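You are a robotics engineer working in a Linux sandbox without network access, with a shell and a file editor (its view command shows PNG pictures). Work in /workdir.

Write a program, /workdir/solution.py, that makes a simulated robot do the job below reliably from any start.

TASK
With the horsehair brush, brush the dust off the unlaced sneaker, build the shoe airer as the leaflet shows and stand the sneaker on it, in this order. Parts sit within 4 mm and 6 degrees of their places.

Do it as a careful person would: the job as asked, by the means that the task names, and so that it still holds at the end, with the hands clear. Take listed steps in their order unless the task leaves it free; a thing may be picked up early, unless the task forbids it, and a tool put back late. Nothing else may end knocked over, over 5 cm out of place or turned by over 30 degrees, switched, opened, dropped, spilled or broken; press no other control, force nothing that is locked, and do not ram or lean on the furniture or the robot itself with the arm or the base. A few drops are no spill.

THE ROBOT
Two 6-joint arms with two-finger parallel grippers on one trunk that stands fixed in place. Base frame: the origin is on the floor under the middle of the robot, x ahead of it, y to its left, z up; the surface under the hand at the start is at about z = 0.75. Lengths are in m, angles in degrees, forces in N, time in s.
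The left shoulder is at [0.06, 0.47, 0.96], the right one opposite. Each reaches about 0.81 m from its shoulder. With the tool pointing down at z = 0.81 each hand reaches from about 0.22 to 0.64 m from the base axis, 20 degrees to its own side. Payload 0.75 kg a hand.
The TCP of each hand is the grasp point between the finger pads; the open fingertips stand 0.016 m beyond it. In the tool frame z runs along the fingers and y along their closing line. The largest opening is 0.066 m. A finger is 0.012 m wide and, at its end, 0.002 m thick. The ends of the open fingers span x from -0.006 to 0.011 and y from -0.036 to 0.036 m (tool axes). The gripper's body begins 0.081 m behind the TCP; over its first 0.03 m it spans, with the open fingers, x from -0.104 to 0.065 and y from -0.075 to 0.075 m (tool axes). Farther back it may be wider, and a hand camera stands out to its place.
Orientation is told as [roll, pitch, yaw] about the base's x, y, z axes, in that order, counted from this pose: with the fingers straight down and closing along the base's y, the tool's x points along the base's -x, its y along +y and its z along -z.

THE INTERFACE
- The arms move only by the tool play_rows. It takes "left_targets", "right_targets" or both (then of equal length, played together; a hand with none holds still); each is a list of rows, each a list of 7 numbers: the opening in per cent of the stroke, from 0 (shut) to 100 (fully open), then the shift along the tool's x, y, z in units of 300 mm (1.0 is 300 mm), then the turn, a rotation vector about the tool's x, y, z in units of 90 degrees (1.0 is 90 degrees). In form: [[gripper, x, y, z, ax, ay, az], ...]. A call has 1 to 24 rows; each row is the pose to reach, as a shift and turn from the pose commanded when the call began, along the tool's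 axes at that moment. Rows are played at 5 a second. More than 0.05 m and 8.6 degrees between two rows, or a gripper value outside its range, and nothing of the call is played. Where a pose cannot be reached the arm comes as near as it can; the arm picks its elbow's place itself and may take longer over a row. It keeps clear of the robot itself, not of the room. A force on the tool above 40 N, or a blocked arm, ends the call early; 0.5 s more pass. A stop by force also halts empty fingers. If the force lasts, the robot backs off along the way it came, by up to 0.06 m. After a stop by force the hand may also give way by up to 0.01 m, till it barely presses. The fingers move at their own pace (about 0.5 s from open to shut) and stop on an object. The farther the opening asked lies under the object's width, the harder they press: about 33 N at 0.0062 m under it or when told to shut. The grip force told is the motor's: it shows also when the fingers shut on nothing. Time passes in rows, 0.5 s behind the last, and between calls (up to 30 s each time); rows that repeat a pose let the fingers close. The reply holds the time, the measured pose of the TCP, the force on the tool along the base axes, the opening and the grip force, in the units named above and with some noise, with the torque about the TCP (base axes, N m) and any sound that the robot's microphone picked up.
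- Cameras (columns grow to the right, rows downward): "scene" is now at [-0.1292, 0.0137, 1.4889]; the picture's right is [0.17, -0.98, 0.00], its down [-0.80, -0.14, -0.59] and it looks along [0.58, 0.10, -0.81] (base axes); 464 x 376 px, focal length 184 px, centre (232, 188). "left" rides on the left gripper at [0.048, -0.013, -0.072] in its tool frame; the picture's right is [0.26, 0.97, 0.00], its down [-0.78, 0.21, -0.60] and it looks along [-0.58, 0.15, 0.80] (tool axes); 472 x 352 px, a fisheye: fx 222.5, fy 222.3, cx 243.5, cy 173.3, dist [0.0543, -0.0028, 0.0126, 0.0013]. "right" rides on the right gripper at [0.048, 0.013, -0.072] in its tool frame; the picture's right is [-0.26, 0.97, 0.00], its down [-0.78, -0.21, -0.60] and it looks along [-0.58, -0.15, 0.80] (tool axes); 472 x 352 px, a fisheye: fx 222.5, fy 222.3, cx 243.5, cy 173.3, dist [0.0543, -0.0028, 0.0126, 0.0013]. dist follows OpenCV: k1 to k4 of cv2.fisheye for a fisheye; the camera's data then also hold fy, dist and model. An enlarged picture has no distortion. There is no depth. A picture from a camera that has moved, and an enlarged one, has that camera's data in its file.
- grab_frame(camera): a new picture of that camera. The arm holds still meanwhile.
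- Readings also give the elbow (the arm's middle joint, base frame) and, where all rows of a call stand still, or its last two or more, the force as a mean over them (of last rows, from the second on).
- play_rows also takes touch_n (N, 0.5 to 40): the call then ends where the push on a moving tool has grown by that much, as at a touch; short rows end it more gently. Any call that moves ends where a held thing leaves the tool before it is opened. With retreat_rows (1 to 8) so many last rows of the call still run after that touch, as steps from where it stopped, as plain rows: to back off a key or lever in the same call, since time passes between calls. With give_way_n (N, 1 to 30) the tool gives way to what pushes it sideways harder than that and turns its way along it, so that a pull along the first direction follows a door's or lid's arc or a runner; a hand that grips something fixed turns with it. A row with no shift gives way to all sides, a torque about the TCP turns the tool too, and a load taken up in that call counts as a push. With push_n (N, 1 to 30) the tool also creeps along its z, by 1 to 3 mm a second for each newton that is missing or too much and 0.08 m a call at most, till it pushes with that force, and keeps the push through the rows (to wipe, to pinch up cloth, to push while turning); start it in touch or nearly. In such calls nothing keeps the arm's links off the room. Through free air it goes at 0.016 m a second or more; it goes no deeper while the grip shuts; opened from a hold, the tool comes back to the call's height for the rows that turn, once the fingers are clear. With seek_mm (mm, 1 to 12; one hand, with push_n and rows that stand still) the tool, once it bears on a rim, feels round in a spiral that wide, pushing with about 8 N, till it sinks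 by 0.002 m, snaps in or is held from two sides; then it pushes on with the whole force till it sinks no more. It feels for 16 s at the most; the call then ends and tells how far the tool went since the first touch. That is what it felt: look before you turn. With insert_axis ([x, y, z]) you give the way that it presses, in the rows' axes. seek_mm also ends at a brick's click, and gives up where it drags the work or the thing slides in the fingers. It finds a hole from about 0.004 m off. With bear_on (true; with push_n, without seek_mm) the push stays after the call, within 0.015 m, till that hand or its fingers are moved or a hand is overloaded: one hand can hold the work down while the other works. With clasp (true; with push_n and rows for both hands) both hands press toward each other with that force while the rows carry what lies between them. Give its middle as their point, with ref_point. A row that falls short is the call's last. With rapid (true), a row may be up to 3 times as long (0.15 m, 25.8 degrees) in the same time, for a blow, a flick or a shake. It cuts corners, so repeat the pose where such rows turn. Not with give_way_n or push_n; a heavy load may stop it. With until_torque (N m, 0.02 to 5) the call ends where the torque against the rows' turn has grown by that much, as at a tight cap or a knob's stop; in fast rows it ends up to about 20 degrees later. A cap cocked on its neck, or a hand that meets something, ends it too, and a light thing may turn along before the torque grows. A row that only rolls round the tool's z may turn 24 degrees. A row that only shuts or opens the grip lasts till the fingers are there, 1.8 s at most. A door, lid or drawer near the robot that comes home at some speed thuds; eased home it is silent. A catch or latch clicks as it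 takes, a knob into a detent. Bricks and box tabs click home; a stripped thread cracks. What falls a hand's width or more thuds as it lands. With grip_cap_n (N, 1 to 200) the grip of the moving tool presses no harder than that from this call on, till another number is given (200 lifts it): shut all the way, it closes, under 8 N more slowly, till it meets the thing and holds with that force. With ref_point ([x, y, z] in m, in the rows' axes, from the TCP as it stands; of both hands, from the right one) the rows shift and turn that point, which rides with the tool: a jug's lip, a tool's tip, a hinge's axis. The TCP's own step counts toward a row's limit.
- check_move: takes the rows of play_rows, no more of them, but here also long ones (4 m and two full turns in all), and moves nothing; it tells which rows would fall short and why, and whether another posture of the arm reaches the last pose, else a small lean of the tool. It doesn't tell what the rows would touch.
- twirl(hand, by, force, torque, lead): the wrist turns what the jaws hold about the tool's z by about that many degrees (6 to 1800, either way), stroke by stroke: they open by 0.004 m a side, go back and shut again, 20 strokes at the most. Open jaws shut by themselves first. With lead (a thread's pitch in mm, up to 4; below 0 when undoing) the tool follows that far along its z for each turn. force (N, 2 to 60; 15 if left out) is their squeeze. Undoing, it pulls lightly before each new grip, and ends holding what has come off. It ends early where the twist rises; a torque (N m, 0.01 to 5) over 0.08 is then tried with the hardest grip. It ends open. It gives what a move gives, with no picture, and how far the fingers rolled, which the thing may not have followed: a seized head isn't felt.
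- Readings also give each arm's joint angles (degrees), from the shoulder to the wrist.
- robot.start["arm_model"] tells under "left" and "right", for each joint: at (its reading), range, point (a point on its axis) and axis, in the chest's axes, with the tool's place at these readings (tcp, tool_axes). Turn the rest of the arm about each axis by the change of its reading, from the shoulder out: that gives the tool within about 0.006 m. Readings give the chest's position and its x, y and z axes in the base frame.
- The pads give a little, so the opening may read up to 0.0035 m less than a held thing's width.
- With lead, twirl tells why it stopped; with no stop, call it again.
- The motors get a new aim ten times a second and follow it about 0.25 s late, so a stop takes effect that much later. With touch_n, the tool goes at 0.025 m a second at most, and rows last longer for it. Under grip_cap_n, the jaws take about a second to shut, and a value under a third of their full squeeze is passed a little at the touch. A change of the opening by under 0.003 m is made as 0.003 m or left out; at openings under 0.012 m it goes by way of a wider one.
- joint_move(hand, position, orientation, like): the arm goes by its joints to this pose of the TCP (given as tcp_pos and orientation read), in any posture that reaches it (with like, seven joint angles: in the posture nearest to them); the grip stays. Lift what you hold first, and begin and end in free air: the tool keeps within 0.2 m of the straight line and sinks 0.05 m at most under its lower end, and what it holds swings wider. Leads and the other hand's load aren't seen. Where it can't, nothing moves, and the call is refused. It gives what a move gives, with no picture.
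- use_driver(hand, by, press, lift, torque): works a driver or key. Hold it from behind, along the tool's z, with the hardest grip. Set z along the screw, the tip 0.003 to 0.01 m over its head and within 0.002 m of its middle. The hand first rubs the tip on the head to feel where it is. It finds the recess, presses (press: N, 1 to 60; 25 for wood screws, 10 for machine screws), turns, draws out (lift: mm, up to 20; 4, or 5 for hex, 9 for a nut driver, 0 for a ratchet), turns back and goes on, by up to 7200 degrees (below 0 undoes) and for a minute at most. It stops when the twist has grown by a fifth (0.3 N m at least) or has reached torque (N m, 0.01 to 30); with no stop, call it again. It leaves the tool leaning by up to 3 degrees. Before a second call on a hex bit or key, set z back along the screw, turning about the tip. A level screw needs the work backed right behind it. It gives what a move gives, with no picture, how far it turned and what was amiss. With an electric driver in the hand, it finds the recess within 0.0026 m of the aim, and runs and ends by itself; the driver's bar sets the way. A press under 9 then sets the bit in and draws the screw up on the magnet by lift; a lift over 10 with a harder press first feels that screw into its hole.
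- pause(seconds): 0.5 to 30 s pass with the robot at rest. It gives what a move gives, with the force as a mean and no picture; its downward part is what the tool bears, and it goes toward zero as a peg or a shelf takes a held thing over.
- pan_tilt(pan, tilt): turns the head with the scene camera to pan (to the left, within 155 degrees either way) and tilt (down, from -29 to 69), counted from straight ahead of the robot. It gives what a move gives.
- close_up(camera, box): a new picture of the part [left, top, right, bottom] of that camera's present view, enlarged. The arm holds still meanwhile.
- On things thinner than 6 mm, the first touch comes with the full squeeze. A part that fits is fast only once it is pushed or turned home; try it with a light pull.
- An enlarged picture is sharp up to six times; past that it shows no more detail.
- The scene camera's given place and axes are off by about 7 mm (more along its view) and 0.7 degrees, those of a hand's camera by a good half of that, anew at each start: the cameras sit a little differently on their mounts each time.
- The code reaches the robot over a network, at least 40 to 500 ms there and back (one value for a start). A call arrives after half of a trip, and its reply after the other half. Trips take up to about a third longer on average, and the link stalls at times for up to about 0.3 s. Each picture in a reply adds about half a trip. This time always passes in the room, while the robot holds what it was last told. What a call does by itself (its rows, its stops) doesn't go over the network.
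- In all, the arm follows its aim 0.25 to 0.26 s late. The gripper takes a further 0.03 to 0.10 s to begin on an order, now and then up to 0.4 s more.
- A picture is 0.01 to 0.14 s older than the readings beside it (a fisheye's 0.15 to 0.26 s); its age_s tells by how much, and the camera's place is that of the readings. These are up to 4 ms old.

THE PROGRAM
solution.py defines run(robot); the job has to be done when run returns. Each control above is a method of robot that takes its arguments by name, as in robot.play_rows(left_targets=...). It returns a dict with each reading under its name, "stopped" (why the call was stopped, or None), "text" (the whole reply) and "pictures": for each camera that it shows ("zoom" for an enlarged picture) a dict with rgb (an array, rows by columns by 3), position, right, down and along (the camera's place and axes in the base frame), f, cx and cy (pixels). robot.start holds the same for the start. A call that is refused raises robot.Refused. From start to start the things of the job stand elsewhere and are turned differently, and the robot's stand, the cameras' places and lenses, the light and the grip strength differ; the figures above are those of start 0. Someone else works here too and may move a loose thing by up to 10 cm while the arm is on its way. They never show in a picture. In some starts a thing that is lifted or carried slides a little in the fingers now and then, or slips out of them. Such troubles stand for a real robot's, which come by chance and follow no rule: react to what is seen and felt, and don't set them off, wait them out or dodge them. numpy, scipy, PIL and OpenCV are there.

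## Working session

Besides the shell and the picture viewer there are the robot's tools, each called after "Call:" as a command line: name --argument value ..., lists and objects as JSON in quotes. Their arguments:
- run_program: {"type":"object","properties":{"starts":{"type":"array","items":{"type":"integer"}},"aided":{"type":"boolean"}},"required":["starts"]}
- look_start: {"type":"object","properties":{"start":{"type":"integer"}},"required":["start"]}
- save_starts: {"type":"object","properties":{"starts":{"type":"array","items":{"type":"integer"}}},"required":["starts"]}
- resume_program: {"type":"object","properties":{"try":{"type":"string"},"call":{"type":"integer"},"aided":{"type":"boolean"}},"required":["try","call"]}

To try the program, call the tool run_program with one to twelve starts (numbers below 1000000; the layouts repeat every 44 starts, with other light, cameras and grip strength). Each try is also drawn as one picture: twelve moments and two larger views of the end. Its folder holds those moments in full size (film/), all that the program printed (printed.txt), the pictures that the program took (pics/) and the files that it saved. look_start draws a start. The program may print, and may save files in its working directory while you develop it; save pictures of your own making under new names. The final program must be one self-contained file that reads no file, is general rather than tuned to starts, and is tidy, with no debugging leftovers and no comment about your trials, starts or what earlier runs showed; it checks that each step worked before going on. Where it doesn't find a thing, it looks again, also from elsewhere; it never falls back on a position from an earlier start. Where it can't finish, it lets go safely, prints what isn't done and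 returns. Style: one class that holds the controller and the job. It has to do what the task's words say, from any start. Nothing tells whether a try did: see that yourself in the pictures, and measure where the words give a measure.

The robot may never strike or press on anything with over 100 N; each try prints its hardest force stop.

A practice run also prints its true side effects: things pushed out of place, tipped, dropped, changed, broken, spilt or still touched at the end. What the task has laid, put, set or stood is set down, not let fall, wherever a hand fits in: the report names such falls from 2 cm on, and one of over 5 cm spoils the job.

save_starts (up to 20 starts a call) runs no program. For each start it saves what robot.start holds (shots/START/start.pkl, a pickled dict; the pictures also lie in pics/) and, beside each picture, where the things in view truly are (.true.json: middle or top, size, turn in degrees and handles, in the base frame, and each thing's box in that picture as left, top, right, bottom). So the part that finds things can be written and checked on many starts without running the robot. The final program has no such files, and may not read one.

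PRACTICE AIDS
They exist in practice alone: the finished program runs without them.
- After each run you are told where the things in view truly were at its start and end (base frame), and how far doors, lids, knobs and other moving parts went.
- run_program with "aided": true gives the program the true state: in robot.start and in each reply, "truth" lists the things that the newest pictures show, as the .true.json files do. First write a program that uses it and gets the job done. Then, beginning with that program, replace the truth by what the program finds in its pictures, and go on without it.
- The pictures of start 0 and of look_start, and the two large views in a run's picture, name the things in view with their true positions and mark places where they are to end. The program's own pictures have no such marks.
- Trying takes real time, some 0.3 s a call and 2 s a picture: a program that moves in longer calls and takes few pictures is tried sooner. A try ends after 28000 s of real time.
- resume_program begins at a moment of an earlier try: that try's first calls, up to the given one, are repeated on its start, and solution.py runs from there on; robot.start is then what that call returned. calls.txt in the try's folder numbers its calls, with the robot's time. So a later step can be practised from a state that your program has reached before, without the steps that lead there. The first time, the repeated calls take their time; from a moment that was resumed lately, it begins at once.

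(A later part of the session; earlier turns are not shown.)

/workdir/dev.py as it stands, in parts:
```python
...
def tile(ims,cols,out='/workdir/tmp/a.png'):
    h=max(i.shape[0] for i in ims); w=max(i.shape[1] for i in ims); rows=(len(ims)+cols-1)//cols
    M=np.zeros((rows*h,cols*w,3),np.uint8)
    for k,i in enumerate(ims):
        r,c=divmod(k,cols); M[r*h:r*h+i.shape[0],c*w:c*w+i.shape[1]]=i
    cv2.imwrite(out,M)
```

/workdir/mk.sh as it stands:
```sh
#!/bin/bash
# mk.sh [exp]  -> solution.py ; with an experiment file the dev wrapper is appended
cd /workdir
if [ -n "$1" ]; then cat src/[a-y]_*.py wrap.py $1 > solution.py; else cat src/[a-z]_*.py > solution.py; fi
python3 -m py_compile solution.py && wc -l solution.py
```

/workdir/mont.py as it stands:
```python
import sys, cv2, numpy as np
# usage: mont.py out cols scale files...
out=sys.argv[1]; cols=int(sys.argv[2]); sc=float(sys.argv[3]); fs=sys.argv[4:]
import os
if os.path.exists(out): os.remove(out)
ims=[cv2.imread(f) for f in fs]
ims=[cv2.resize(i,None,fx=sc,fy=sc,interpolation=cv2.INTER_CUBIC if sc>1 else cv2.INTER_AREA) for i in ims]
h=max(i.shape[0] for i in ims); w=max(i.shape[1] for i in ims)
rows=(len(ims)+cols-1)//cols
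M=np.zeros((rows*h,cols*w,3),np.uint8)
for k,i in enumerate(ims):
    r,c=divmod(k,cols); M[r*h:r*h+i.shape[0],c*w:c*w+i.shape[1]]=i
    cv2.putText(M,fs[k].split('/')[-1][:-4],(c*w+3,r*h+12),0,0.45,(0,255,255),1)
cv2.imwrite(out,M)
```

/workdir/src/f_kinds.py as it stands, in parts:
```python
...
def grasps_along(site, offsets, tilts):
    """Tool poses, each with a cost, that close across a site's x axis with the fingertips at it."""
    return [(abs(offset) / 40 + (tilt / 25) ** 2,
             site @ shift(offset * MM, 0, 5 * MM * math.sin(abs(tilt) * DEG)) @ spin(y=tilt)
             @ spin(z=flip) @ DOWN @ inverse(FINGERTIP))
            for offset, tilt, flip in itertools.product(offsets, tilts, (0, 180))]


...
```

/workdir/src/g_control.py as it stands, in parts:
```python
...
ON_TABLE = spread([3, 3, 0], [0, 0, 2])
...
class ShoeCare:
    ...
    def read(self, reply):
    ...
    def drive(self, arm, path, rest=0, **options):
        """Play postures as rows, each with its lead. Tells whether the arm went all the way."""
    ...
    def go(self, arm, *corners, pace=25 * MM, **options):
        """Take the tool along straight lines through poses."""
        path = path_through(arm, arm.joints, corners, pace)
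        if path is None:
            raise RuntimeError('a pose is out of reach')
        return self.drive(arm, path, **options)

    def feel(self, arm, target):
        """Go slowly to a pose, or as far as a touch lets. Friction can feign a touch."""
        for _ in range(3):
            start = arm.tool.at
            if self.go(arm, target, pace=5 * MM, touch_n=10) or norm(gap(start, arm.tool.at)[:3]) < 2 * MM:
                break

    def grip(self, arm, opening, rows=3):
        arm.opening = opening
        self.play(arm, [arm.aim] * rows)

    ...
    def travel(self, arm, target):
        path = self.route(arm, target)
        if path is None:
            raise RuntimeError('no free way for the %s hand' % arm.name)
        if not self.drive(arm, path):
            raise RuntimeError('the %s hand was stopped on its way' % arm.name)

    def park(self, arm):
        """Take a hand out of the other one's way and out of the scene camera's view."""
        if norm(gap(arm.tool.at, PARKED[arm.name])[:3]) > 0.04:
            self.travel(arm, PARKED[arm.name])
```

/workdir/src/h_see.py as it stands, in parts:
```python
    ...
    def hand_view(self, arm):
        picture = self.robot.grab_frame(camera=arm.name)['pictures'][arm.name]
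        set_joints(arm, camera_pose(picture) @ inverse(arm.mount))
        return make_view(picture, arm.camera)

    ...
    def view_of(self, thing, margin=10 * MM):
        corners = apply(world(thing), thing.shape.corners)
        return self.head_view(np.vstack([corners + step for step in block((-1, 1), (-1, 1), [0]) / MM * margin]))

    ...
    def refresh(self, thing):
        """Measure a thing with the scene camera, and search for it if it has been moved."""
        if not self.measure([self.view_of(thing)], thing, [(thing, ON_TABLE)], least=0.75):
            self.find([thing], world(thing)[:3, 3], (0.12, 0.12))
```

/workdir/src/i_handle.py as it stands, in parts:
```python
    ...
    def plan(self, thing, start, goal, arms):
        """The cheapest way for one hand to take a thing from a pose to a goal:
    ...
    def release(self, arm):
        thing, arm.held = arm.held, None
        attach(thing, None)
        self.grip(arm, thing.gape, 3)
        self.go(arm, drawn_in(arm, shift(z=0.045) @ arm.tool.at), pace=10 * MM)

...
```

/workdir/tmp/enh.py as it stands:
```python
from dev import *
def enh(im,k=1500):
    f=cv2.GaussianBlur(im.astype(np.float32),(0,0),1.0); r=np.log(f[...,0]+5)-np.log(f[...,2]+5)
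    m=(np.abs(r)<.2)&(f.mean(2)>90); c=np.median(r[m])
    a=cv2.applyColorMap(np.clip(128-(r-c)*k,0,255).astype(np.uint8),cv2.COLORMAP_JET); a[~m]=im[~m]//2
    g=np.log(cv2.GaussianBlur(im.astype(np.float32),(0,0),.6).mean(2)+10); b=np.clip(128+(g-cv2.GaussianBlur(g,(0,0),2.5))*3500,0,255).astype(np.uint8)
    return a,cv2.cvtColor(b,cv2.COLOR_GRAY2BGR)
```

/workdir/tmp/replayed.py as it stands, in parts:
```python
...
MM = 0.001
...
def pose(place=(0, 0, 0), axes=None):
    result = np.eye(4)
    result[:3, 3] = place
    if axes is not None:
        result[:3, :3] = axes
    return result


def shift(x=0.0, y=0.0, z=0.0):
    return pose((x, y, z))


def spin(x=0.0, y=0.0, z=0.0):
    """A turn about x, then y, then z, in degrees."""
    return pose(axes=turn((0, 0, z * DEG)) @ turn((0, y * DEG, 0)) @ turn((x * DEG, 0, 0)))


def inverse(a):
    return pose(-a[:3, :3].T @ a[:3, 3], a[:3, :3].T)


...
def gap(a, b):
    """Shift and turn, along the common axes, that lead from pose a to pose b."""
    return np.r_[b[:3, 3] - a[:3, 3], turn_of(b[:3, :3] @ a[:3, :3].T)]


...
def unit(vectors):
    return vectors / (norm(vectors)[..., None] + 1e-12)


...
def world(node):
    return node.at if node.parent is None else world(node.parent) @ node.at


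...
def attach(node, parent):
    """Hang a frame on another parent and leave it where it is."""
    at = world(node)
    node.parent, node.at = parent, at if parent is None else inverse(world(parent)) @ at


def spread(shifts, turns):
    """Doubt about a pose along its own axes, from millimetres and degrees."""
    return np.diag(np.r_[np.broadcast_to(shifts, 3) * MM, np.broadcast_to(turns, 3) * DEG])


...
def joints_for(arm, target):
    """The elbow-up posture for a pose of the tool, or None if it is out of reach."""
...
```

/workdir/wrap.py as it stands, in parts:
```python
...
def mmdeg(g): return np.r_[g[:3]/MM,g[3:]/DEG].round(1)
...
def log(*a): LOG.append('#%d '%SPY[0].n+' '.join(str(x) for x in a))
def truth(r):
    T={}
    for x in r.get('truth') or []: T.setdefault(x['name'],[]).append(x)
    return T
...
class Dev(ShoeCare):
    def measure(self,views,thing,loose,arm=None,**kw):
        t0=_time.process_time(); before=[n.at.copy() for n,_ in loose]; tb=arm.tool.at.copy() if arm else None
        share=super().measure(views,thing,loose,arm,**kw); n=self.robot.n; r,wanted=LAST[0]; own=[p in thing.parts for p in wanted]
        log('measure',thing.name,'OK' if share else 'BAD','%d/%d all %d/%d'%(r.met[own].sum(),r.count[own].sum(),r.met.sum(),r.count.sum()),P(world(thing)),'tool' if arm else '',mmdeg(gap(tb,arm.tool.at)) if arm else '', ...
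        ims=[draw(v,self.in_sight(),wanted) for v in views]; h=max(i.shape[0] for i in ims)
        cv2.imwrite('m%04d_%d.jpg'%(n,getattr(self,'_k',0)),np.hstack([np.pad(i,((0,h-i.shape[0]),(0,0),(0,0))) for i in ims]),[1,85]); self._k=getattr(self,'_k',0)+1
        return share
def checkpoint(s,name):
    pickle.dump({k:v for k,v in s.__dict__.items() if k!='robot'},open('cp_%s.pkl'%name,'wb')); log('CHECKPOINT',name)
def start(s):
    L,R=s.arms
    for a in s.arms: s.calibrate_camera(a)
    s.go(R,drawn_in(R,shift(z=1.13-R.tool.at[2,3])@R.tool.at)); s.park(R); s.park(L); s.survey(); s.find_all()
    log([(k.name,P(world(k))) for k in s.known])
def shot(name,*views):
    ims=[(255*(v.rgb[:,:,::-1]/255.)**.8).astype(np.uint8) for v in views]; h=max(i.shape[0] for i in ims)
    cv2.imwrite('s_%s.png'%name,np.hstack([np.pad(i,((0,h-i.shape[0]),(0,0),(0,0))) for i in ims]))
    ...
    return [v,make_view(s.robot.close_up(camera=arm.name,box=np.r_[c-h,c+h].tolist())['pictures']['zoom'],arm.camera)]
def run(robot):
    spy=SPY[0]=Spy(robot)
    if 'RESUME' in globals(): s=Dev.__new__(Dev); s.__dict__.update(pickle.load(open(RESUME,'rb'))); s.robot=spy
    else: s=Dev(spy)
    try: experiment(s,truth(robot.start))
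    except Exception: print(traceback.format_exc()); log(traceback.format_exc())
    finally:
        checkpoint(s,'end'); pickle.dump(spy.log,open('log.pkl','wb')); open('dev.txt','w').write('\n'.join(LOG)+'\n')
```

View /workdir/tmp/a.png

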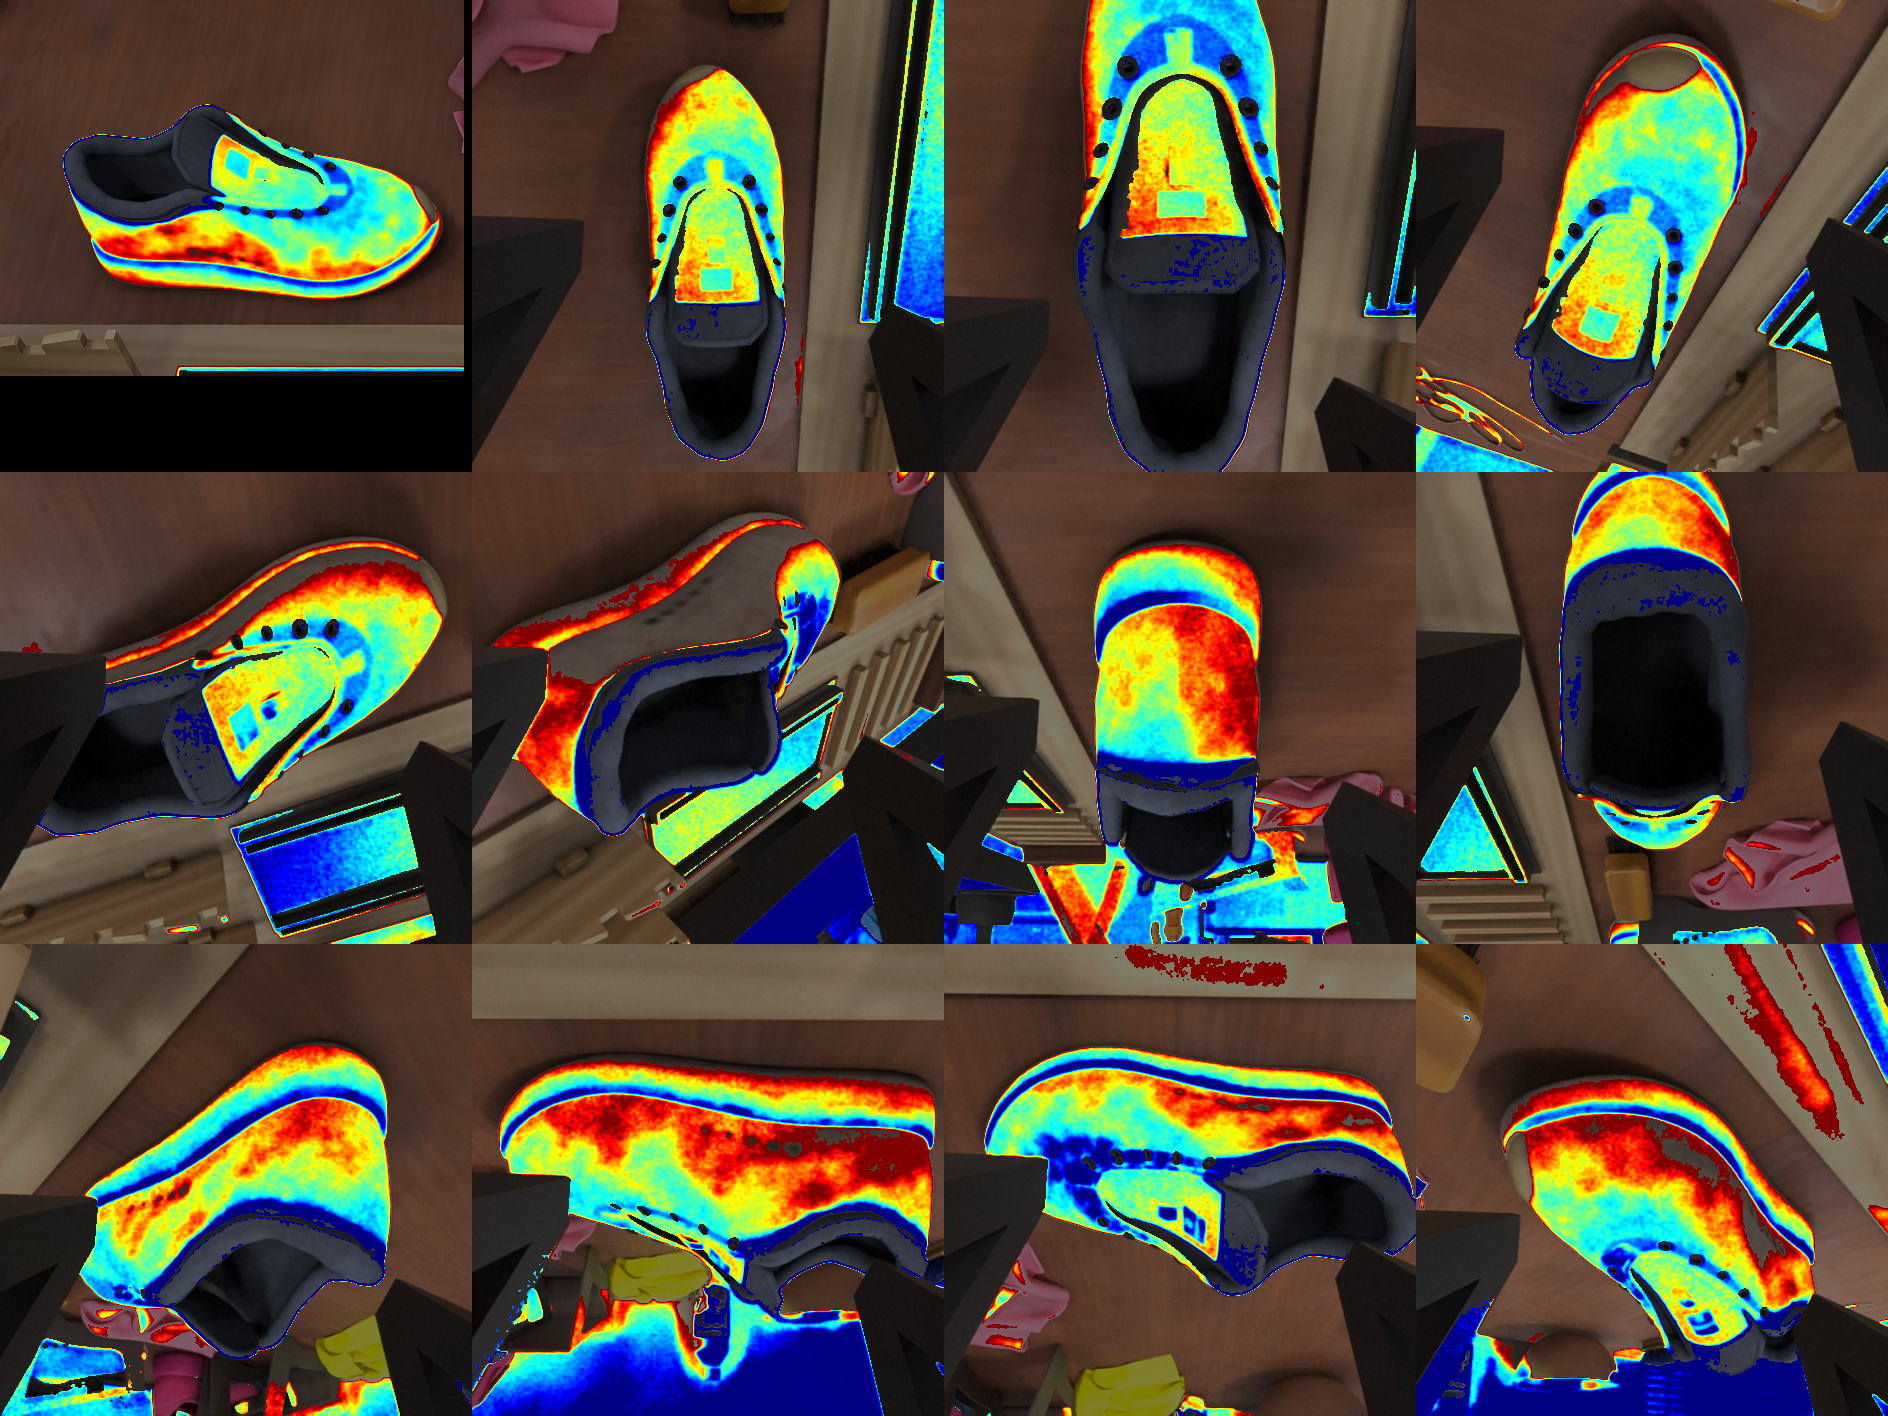

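```bash
cd /workdir && cat > e8.py <<'E'
RESUME='/workdir/runs/017_start12/cp_over.pkl'
def experiment(s,T):
    L,R=s.arms; K=s.sneaker; B=s.brush
    away=shift(0,.13,.08)@L.tool.at
    def tool(at):
        c=[at@t@inverse(L.hold.at@B.at) for t in (np.eye(4),spin(z=180))]
        c=[x for x in c if joints_for(L,x) is not None]
        return min(c,key=lambda x:abs(joints_for(L,x)[5]-L.joints[5]))
    def photo(n):
        s.travel(L,away); v=s.view_of(K); shot(n,v); s.measure([v],K,[(K,ON_TABLE*2)])
    def rub(site,depth,xs,axis=0,out=shift(z=.012)):
        s.travel(L,tool(site@out@shift(z=.02))); s.measure([s.hand_view(L)],K,[],L,least=.4); s.go(L,tool(site@out),pace=6*MM)
        pts=[site@out.__matmul__(np.eye(4))]+[site@pose(np.eye(3)[axis]*x-unit(out[:3,3])*depth) for x in xs]+[site@out]
        s.go(L,*[tool(p) for p in pts],pace=8*MM)
    photo('0')
    top=lambda: world(K)@shift(.085,.002,.061)@spin(y=10)@spin(z=90)
    rub(top(),.002,(0,.01)); photo('1')
    rub(top(),.004,(0,.02,-.02)); photo('2')
    rub(top(),.004,(0,.03,-.03,.03,-.03)); photo('3')
    side=lambda: world(K)@shift(.02,.047,.05)@spin(x=-30)@shift(y=.017)
    o=shift(0,.010,.006)
    rub(side(),.002,(0,.02,-.02),0,o); photo('4')
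    rub(side(),.004,(0,.03,-.03,.03,-.03),0,o); photo('5')
    rub(side(),.008,(0,.03,-.03,.03,-.03),0,o); photo('6')
E
./mk.sh e8.py; sed -n 36,38p runs/017_start12/calls.txt
```

```text
1167 solution.py
36 59.3 s close_up
37 63.3 s play_rows
38 65.0 s play_rows
```

Call:
resume_program --try "017_start12" --call 36 --aided true

```text
start 12: the program ran to its end; ended at 172 s after 42 calls; force stops 0; side effects: none; picture: runs/019_start12/film.png
truly, at the start (base frame, m): horsehair brush middle [0.505, 0.12, 0.771], turned -106.0 degrees; unlaced sneaker middle [0.533, 0.345, 0.814], turned 97.0 degrees; notched airer side middle [0.265, 0.46, 0.794], turned -90.0 degrees; notched airer side middle [0.365, 0.46, 0.794], turned -90.0 degrees; heel stop middle [0.315, -0.2, 0.777], turned -90.0 degrees; airer slat middle [0.315, -0.157, 0.763], turned -90.0 degrees; airer slat middle [0.315, -0.114, 0.763], turned -90.0 degrees; airer slat middle [0.315, -0.071, 0.763], turned -90.0 degrees; airer slat middle [0.315, -0.028, 0.763], turned -90.0 degrees; airer slat middle [0.315, 0.015, 0.763], turned -90.0 degrees; airer foot middle [0.315, 0.185, 0.765], turned -90.0 degrees; airer parts board middle [0.315, 0.185, 0.759], turned -90.0 degrees; shoe stacker middle [0.591, -0.095, 0.824], turned -92.0 degrees; laced sneaker middle [0.582, -0.093, 0.805], turned 6.0 degrees; small spray bottle trigger middle [0.475, -0.415, 0.93], turned to -0.0 degrees (shut 0.0, open 20.0)
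truly, at the end (base frame, m): horsehair brush middle [0.458, 0.367, 0.808], turned -88.0 degrees; unlaced sneaker middle [0.541, 0.348, 0.814], turned 91.0 degrees; notched airer side middle [0.265, 0.46, 0.794], turned -90.0 degrees; notched airer side middle [0.365, 0.46, 0.794], turned -90.0 degrees; heel stop middle [0.315, -0.2, 0.777], turned -90.0 degrees; airer slat middle [0.315, -0.157, 0.763], turned -90.0 degrees; airer slat middle [0.315, -0.114, 0.763], turned -90.0 degrees; airer slat middle [0.315, -0.071, 0.763], turned -90.0 degrees; airer slat middle [0.315, -0.028, 0.763], turned -90.0 degrees; airer slat middle [0.315, 0.015, 0.763], turned -90.0 degrees; airer parts board middle [0.315, 0.185, 0.759], turned -90.0 degrees; airer foot middle [0.315, 0.185, 0.765], turned -90.0 degrees; small spray bottle trigger middle [0.475, -0.415, 0.93], turned to -0.0 degrees (shut 0.0, open 20.0); leaflet middle [0.31, -0.44, 0.883], turned -90.0 degrees; shoelace middle [0.643, 0.634, 0.752]; small spray bottle middle [0.505, -0.41, 0.862], turned 10.0 degrees
truly, parts that move: small spray bottle trigger turns from 0 (shut) to 20 (open) degrees: -0 at the start, -0 to -0 on the way, -0 at the end; shoe dryer switch turns from -8 (shut) to 8 (open) degrees: -8 at the start, -8 to -8 on the way, -8 at the end
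Traceback (most recent call last):
  File "solution.py", line 1140, in run
    try: experiment(s,truth(robot.start))
         ~~~~~~~~~~^^^^^^^^^^^^^^^^^^^^^^
  File "solution.py", line 1167, in experiment
    rub(side(),.008,(0,.03,-.03,.03,-.03),0,o); photo('6')
    ~~~^^^^^^^^^^^^^^^^^^^^^^^^^^^^^^^^^^^^^^^
  File "solution.py", line 1157, in rub
    s.go(L,*[tool(p) for p in pts],pace=8*MM)
             ~~~~^^^
  File "solution.py", line 1151, in tool
    return min(c,key=lambda x:abs(joints_for(L,x)[5]-L.joints[5]))
ValueError: min() iterable argument is empty
```

```bash
cd /workdir && cut -c1-150 $(./last)/dev.txt | head -40; cat > tmp/s1.py <<'E'
exec(open('tmp/enh.py').read())
import os
d=os.popen('./last').read().strip()
ims=[cv2.imread(f)[20:300] for f in sorted(glob.glob(d+'/s_*.png'))]
tile([enh(i,2000)[0] for i in ims]+[ims[-1]],4)
E
./py tmp/s1.py
```

```text
#2 measure sneaker OK 233/401 all 444/673 (534 357 750.0 y97.7)   sneaker[ 0.1 -0.   0.   0.   0.   0. ] 0.3s
#4 measure sneaker OK 71/215 all 161/359 (534 357 750.0 y97.7) tool [ 0.   0.7 -0.1  0.2 -0.4 -0.1] 0.2s
#8 measure sneaker OK 222/401 all 430/673 (534 358 750.0 y97.7)   sneaker[ 0.   0.1  0.   0.   0.  -0. ] 0.4s
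#10 measure sneaker OK 69/213 all 151/362 (534 358 750.0 y97.7) tool [-0.2  0.1  0.1  0.1 -0.1  0.1] 0.2s
#14 measure sneaker OK 224/401 all 429/673 (534 357 750.0 y97.7)   sneaker[-0.  -0.1  0.   0.   0.  -0. ] 0.2s
#16 measure sneaker OK 61/197 all 144/351 (534 357 750.0 y97.7) tool [-0.   0.1  0.1 -0.1 -0.1 -0. ] 0.2s
#21 measure sneaker OK 222/401 all 431/673 (534 357 750.0 y97.7)   sneaker[ 0.1 -0.1  0.   0.   0.  -0. ] 0.3s
#24 measure sneaker OK 41/107 all 228/368 (534 357 750.0 y97.7) tool [-2.3  1.7 -2.7  0.7  0.1  0.1] 0.3s
#29 measure sneaker OK 227/400 all 435/672 (537 359 750.0 y95.3)   sneaker[ 3.2  1.2  0.   0.   0.  -2.3] 0.4s
#32 measure sneaker OK 39/101 all 212/346 (537 359 750.0 y95.3) tool [-1.2  0.6 -0.8  0.4 -0.   0.1] 0.3s
#38 measure sneaker OK 231/405 all 402/636 (542 360 750.0 y92.1)   sneaker[ 4.8  1.7  0.   0.   0.  -3.2] 0.4s
#41 measure sneaker OK 48/110 all 204/342 (542 360 750.0 y92.1) tool [-0.5  1.1 -0.3  0.1  0.  -0.1] 0.2s
#42 Traceback (most recent call last):
  File "solution.py", line 1140, in run
    try: experiment(s,truth(robot.start))
         ~~~~~~~~~~^^^^^^^^^^^^^^^^^^^^^^
  File "solution.py", line 1167, in experiment
    rub(side(),.008,(0,.03,-.03,.03,-.03),0,o); photo('6')
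    ~~~^^^^^^^^^^^^^^^^^^^^^^^^^^^^^^^^^^^^^^^
  File "solution.py", line 1157, in rub
    s.go(L,*[tool(p) for p in pts],pace=8*MM)
             ~~~~^^^
  File "solution.py", line 1151, in tool
    return min(c,key=lambda x:abs(joints_for(L,x)[5]-L.joints[5]))
ValueError: min() iterable argument is empty

#42 CHECKPOINT end
```

View /workdir/tmp/a.png

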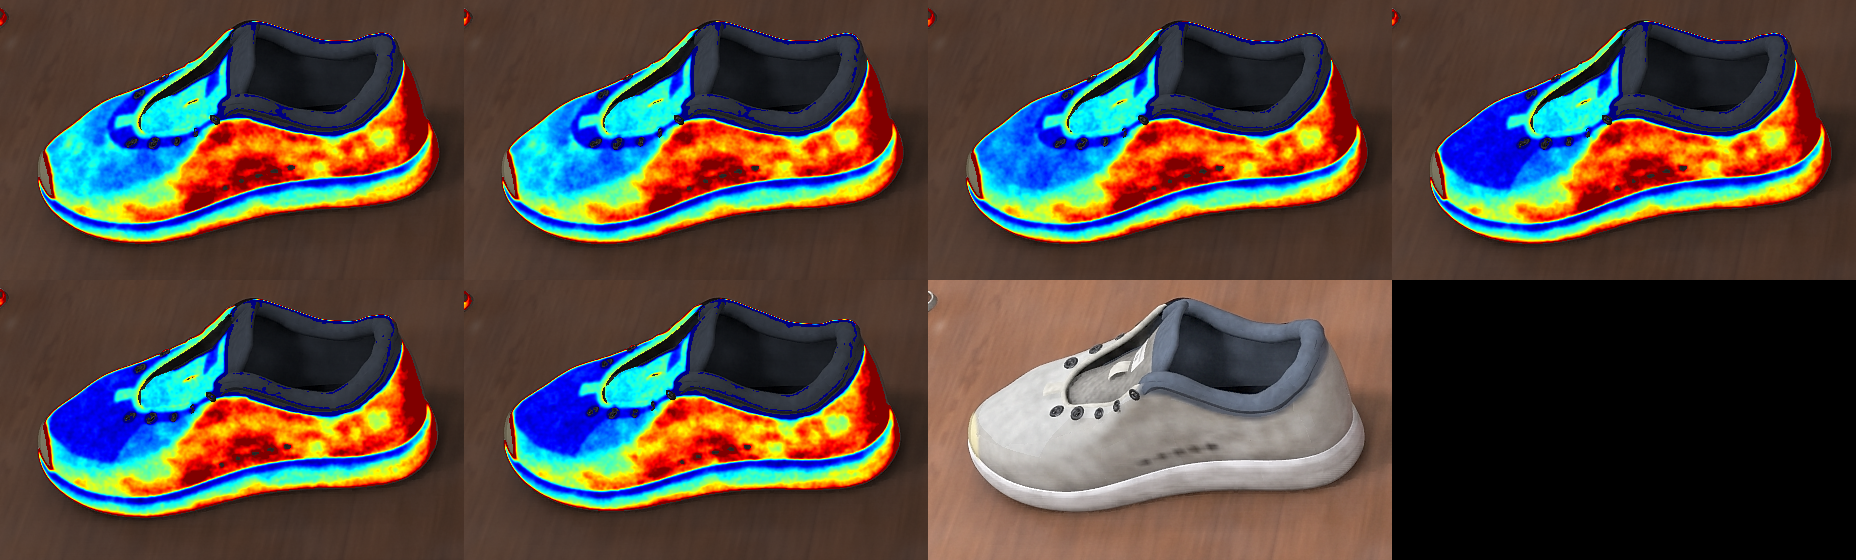

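```bash
cd /workdir && cat > tmp/s1.py <<'E'
exec(open('tmp/enh.py').read())
import os
d=os.popen('./last').read().strip()
ims=[cv2.imread(f)[20:300] for f in sorted(glob.glob(d+'/s_*.png'))]
def lg(i): return np.log(cv2.GaussianBlur(i.astype(np.float32),(0,0),1.2)+5)
def reg(a,b):
    ga,gb=[cv2.cvtColor(x,cv2.COLOR_BGR2GRAY) for x in (a,b)]
    fl=cv2.calcOpticalFlowFarneback(ga,gb,None,.5,4,41,5,7,1.5,0); yy,xx=np.mgrid[:a.shape[0],:a.shape[1]].astype(np.float32)
    return cv2.remap(b,xx+fl[...,0],yy+fl[...,1],cv2.INTER_LINEAR)
out=[]
for a,b in ((0,1),(1,2),(2,3),(0,3),(3,4),(4,5)):
    B=ims[b] if b<4 else reg(ims[a],ims[b])
    D=(lg(B)-lg(ims[a]))[...,0]; D-=np.median(D[ims[a][...,0]>130]); print(a,b,D[120:135,90:110].mean()*100)
    out.append(cv2.resize(cv2.applyColorMap(np.clip(128+D*2500,0,255).astype(np.uint8),cv2.COLORMAP_JET),None,fx=1.3,fy=1.3))
tile(out,3)
E
./py tmp/s1.py
```

```text
0 1 -0.11384551
1 2 1.5942363
2 3 1.9896599
0 3 3.47439
3 4 -0.26756924
4 5 0.20899805
```

View /workdir/tmp/a.png

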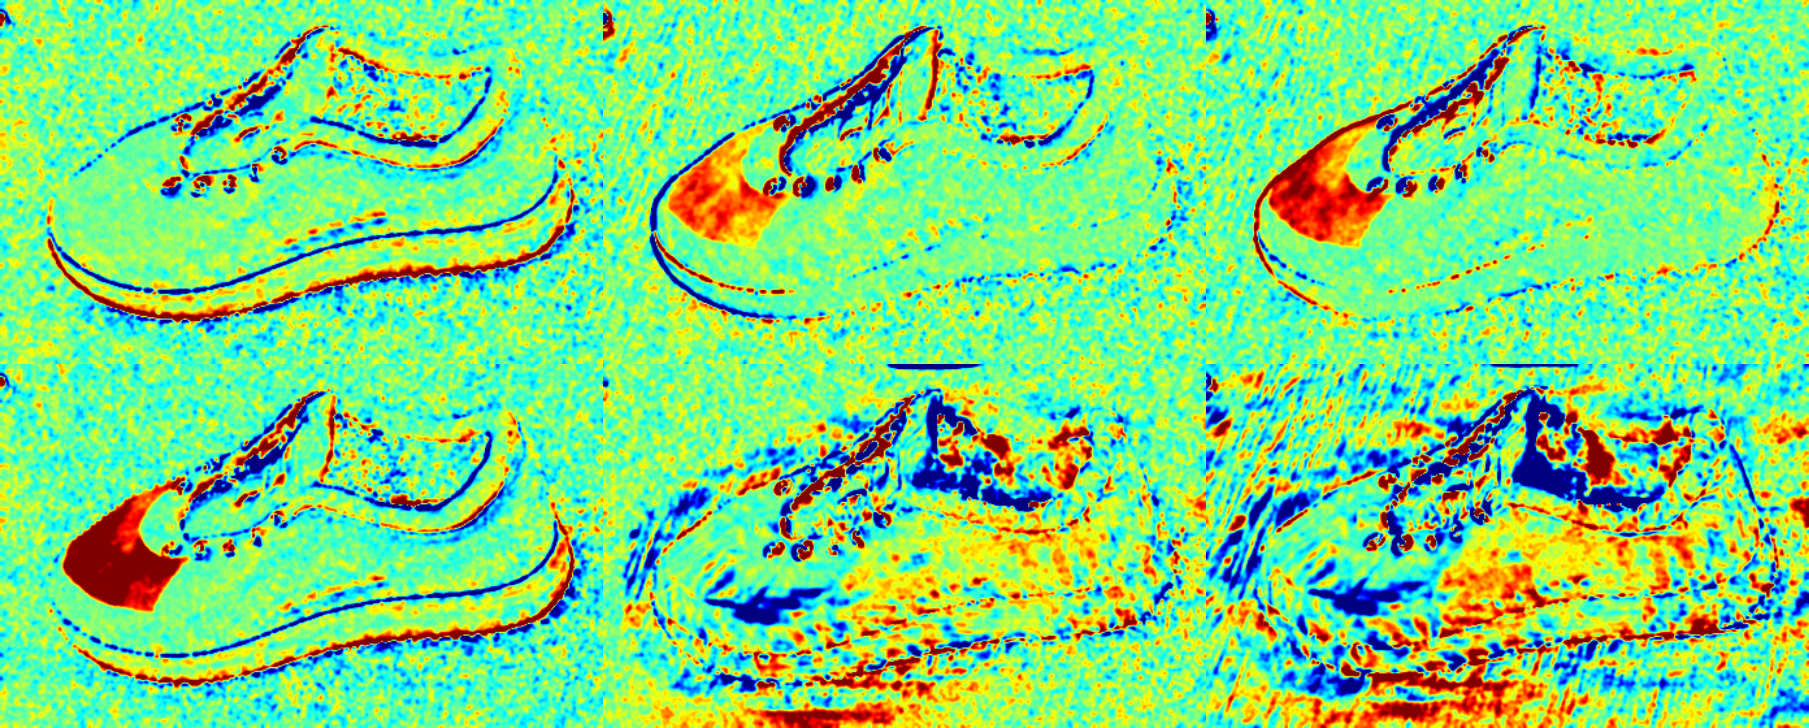

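```bash
cd /workdir
python3 - <<'E'
s=open('wrap.py').read()
s=s.replace('''def run(robot):''','''def tru(s,name):
    for n,kw,r in s.robot.log[::-1]:
        t=truth(r).get(name)
        if t: return [{k:x[k] for k in ('centre','yaw','tilt','foot_top_z') if k in x} for x in t]
def rel(a,b): return mmdeg(gap(np.eye(4),inverse(a)@b))
def run(robot):''')
open('wrap.py','w').write(s)
E
cat > e9.py <<'E'
def experiment(s,T):
    start(s); L,R=s.arms; K=s.sneaker; B=s.brush
    checkpoint(s,'start')
    K.gape=.034; K.width=.011; K.turns=[0]
    for name,site,tilts in (('heel',shift(-.124,0,.066)@spin(z=90),[0]),('side',shift(-.064,-.037,.060),[-10])):
        K.grasps=grasps_along(site,[0],tilts); s.refresh(K); home=world(K)
        c,arm,g,tn=s.plan(K,world(K),world(K),[L]); log(name,c)
        if g is None: g=K.grasps[0][1]
        L.opening=K.gape; s.travel(L,shift(z=.09)@world(K)@g); s.measure([s.hand_view(L),s.view_of(K)],K,[(K,ON_TABLE*.5)],L,least=.4)
        s.go(L,shift(z=.05)@world(K)@g,pace=10*MM); s.measure([s.hand_view(L),s.view_of(K)],K,[(K,ON_TABLE*.5)],L,least=.4)
        s.feel(L,world(K)@g); log('at',rel(world(K)@g,L.tool.at),L.force); v=s.hand_view(L)
        s.grip(L,0,3); log('width',L.width,L.force); down=L.tool.at
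        L.held=K; attach(K,L.hold); s.go(L,shift(z=.07)@L.tool.at,pace=8*MM,rest=3); log('width',L.width,L.force,s.robot.log[-1][2]['left_torque'])
        vs=[s.hand_view(L),s.view_of(K,.03)]; shot(name,v,*vs); log(tru(s,'unlaced sneaker'))
        s.measure(vs,K,[(L.hold,spread([3,3,4],[5,5,3]))],L,least=.3,tries=64); log('hold',mmdeg(gap(np.eye(4),L.hold.at)),mmdeg(gap(home,world(K))))
        checkpoint(s,name)
        s.feel(L,down); s.release(L); L.hold.at=np.eye(4); K.at=home; s.park(L)
E
./mk.sh e9.py
```

```text
1165 solution.py
```

Call:
run_program --starts '[3]' --aided true

```text
start 3: the program ran to its end; ended at 109 s after 59 calls; force stops 0; side effects: none; picture: runs/020_start3/film.png
truly, at the start (base frame, m): horsehair brush middle [0.49, -0.107, 0.771], turned -72.0 degrees; unlaced sneaker middle [0.524, 0.118, 0.814], turned -86.0 degrees; notched airer side middle [0.265, 0.26, 0.794], turned -90.0 degrees; notched airer side middle [0.365, 0.26, 0.794], turned -90.0 degrees; heel stop middle [0.315, -0.4, 0.777], turned -90.0 degrees; airer slat middle [0.315, -0.357, 0.763], turned -90.0 degrees; airer slat middle [0.304, -0.314, 0.763], turned -94.0 degrees; airer slat middle [0.315, -0.271, 0.763], turned -90.0 degrees; airer slat middle [0.315, -0.228, 0.763], turned -90.0 degrees; airer slat middle [0.315, -0.185, 0.763], turned -90.0 degrees; airer foot middle [0.315, -0.015, 0.765], turned -90.0 degrees; airer parts board middle [0.315, -0.015, 0.759], turned -90.0 degrees; shoe stacker middle [0.591, -0.295, 0.824], turned -92.0 degrees; laced sneaker middle [0.582, -0.293, 0.805], turned 6.0 degrees; tin lid middle [0.53, -0.485, 0.767], turned -80.0 degrees; polish tin middle [0.53, -0.485, 0.759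], turned -80.0 degrees
truly, at the end (base frame, m): horsehair brush middle [0.49, -0.107, 0.771], turned -72.0 degrees; unlaced sneaker middle [0.535, 0.132, 0.814], turned -81.0 degrees; notched airer side middle [0.265, 0.26, 0.794], turned -90.0 degrees; notched airer side middle [0.365, 0.26, 0.794], turned -90.0 degrees; heel stop middle [0.315, -0.4, 0.777], turned -90.0 degrees; airer slat middle [0.315, -0.357, 0.763], turned -90.0 degrees; airer slat middle [0.304, -0.314, 0.763], turned -94.0 degrees; airer slat middle [0.315, -0.271, 0.763], turned -90.0 degrees; airer slat middle [0.315, -0.228, 0.763], turned -90.0 degrees; airer slat middle [0.315, -0.185, 0.763], turned -90.0 degrees; small spray bottle trigger middle [0.475, -0.615, 0.93], turned to -0.0 degrees (shut 0.0, open 20.0); leaflet middle [0.31, -0.64, 0.883], turned -90.0 degrees; small spray bottle middle [0.505, -0.61, 0.862], turned 10.0 degrees; tin lid middle [0.53, -0.485, 0.767], turned -80.0 degrees
truly, parts that move: small spray bottle trigger turns from 0 (shut) to 20 (open) degrees: -0 at the start, -0 to -0 on the way, -0 at the end
```

```bash
cd /workdir && cut -c1-190 $(./last)/dev.txt | head -40; python3 mont.py tmp/a.png 1 1.3 $(./last)/s_*.png
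```

```text
#17 measure foot OK 1092/1133 all 1696/1794 (312 -21 756.0 y0.1)   board[1.8 4.4 0.  0.  0.  0.2] [ 0.4 -1.1 -1.9  0.4 -0.1 -0.1] 0.7s
#21 [('board', '(312 -21 756.0 y0.2)'), ('foot', '(312 -21 756.0 y0.1)'), ('side', '(261 254 756.0 y0.1)'), ('side', '(361 255 756.0 y0.1)'), ('slat', '(301 -320 756.0 y176.2)'), ('slat', '(
#21 CHECKPOINT start
#22 measure sneaker OK 209/340 all 691/844 (521 111 750.0 y-85.6)   sneaker[-0.3  0.1  0.   0.   0.  -0.2] 0.2s
#22 heel 6.535966840999199
#25 measure sneaker OK 262/534 all 763/1088 (521 111 750.0 y-85.7) tool [-7.5 -0.2 29.7 -0.8 -2.8 -3.8] sneaker[-0.  -0.1  0.   0.   0.  -0.1] 0.4s
#28 measure sneaker OK 228/470 all 728/1024 (521 111 750.0 y-85.6) tool [ 1.5 -0.3 -1.7 -0.  -0.7 -0.1] sneaker[0.  0.1 0.  0.  0.  0.1] 0.4s
#29 STOP stopped in row 9 (left hand): the force on the tool changed by as much as was asked; the commanded pose now lies on the row's line, as far along as th
#30 at [ -3.1  -3.4 -11.6   0.6  -1.2   0.3] [ 0.3 -1.6  4.8]
#32 width 0.0236 [ 0.3 -0.9  7.5]
#33 width 0.0236 [ 4.5 -1.1 -7.4] [0.15, -0.08, 0.01]
#35 [{'centre': [0.538, 0.121, 0.875], 'yaw': -82.0, 'tilt': 4, 'foot_top_z': [0.807, 0.943]}]
#35 measure sneaker OK 213/444 all 584/854 (533 115 812.5 y-81.3) tool [ 1.4 -2.   2.8  0.   0.1  0.1] [-3.2  0.1 -1.6 -0.  -0.4 -3.8] 0.4s
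#35 hold [-3.2  0.1 -1.6 -0.  -0.4 -3.8] [12.2  3.9 62.5  0.7  0.8  4.3]
#35 CHECKPOINT heel
#40 measure sneaker BAD 71/341 all 547/845 (521 111 750.0 y-85.6)   sneaker[0. 0. 0. 0. 0. 0.] 0.2s
#41 side 12.992387839927158
#45 measure sneaker OK 229/495 all 767/1285 (528 125 750.0 y-84.4) tool [-2.1  3.3 -0.2 -0.1 -0.6  0.1] sneaker[-0.2  0.   0.   0.   0.  -0.3] 0.7s
#48 measure sneaker OK 212/488 all 722/1223 (528 125 750.0 y-84.3) tool [ 0.4 -1.4 -1.7 -0.1 -0.7  0.1] sneaker[-0.   0.   0.   0.   0.   0.1] 0.5s
#49 at [-1.   1.8 -2.5 -0.1 -0.4  0.1] [ 1.5 -0.7  2.3]
#51 width 0.0061 [-1.7  0.2  5.3]
#52 width 0.0061 [ 2.1 -1.  -7.4] [-0.03, 0.0, 0.06]
#54 [{'centre': [0.537, 0.135, 0.876], 'yaw': -80.0, 'tilt': 1, 'foot_top_z': [0.809, 0.942]}]
#54 measure sneaker OK 176/352 all 549/953 (533 130 814.4 y-79.6) tool [-0.2 -0.9 -0.9  0.5 -0.3 -0.1] [-3.6 -0.3 -2.5 -2.2 -0.1 -3.8] 0.6s
#54 hold [-3.6 -0.3 -2.5 -2.2 -0.1 -3.8] [ 4.8  4.3 64.4  1.4 -0.8  4.5]
#54 CHECKPOINT side
#59 CHECKPOINT end
```

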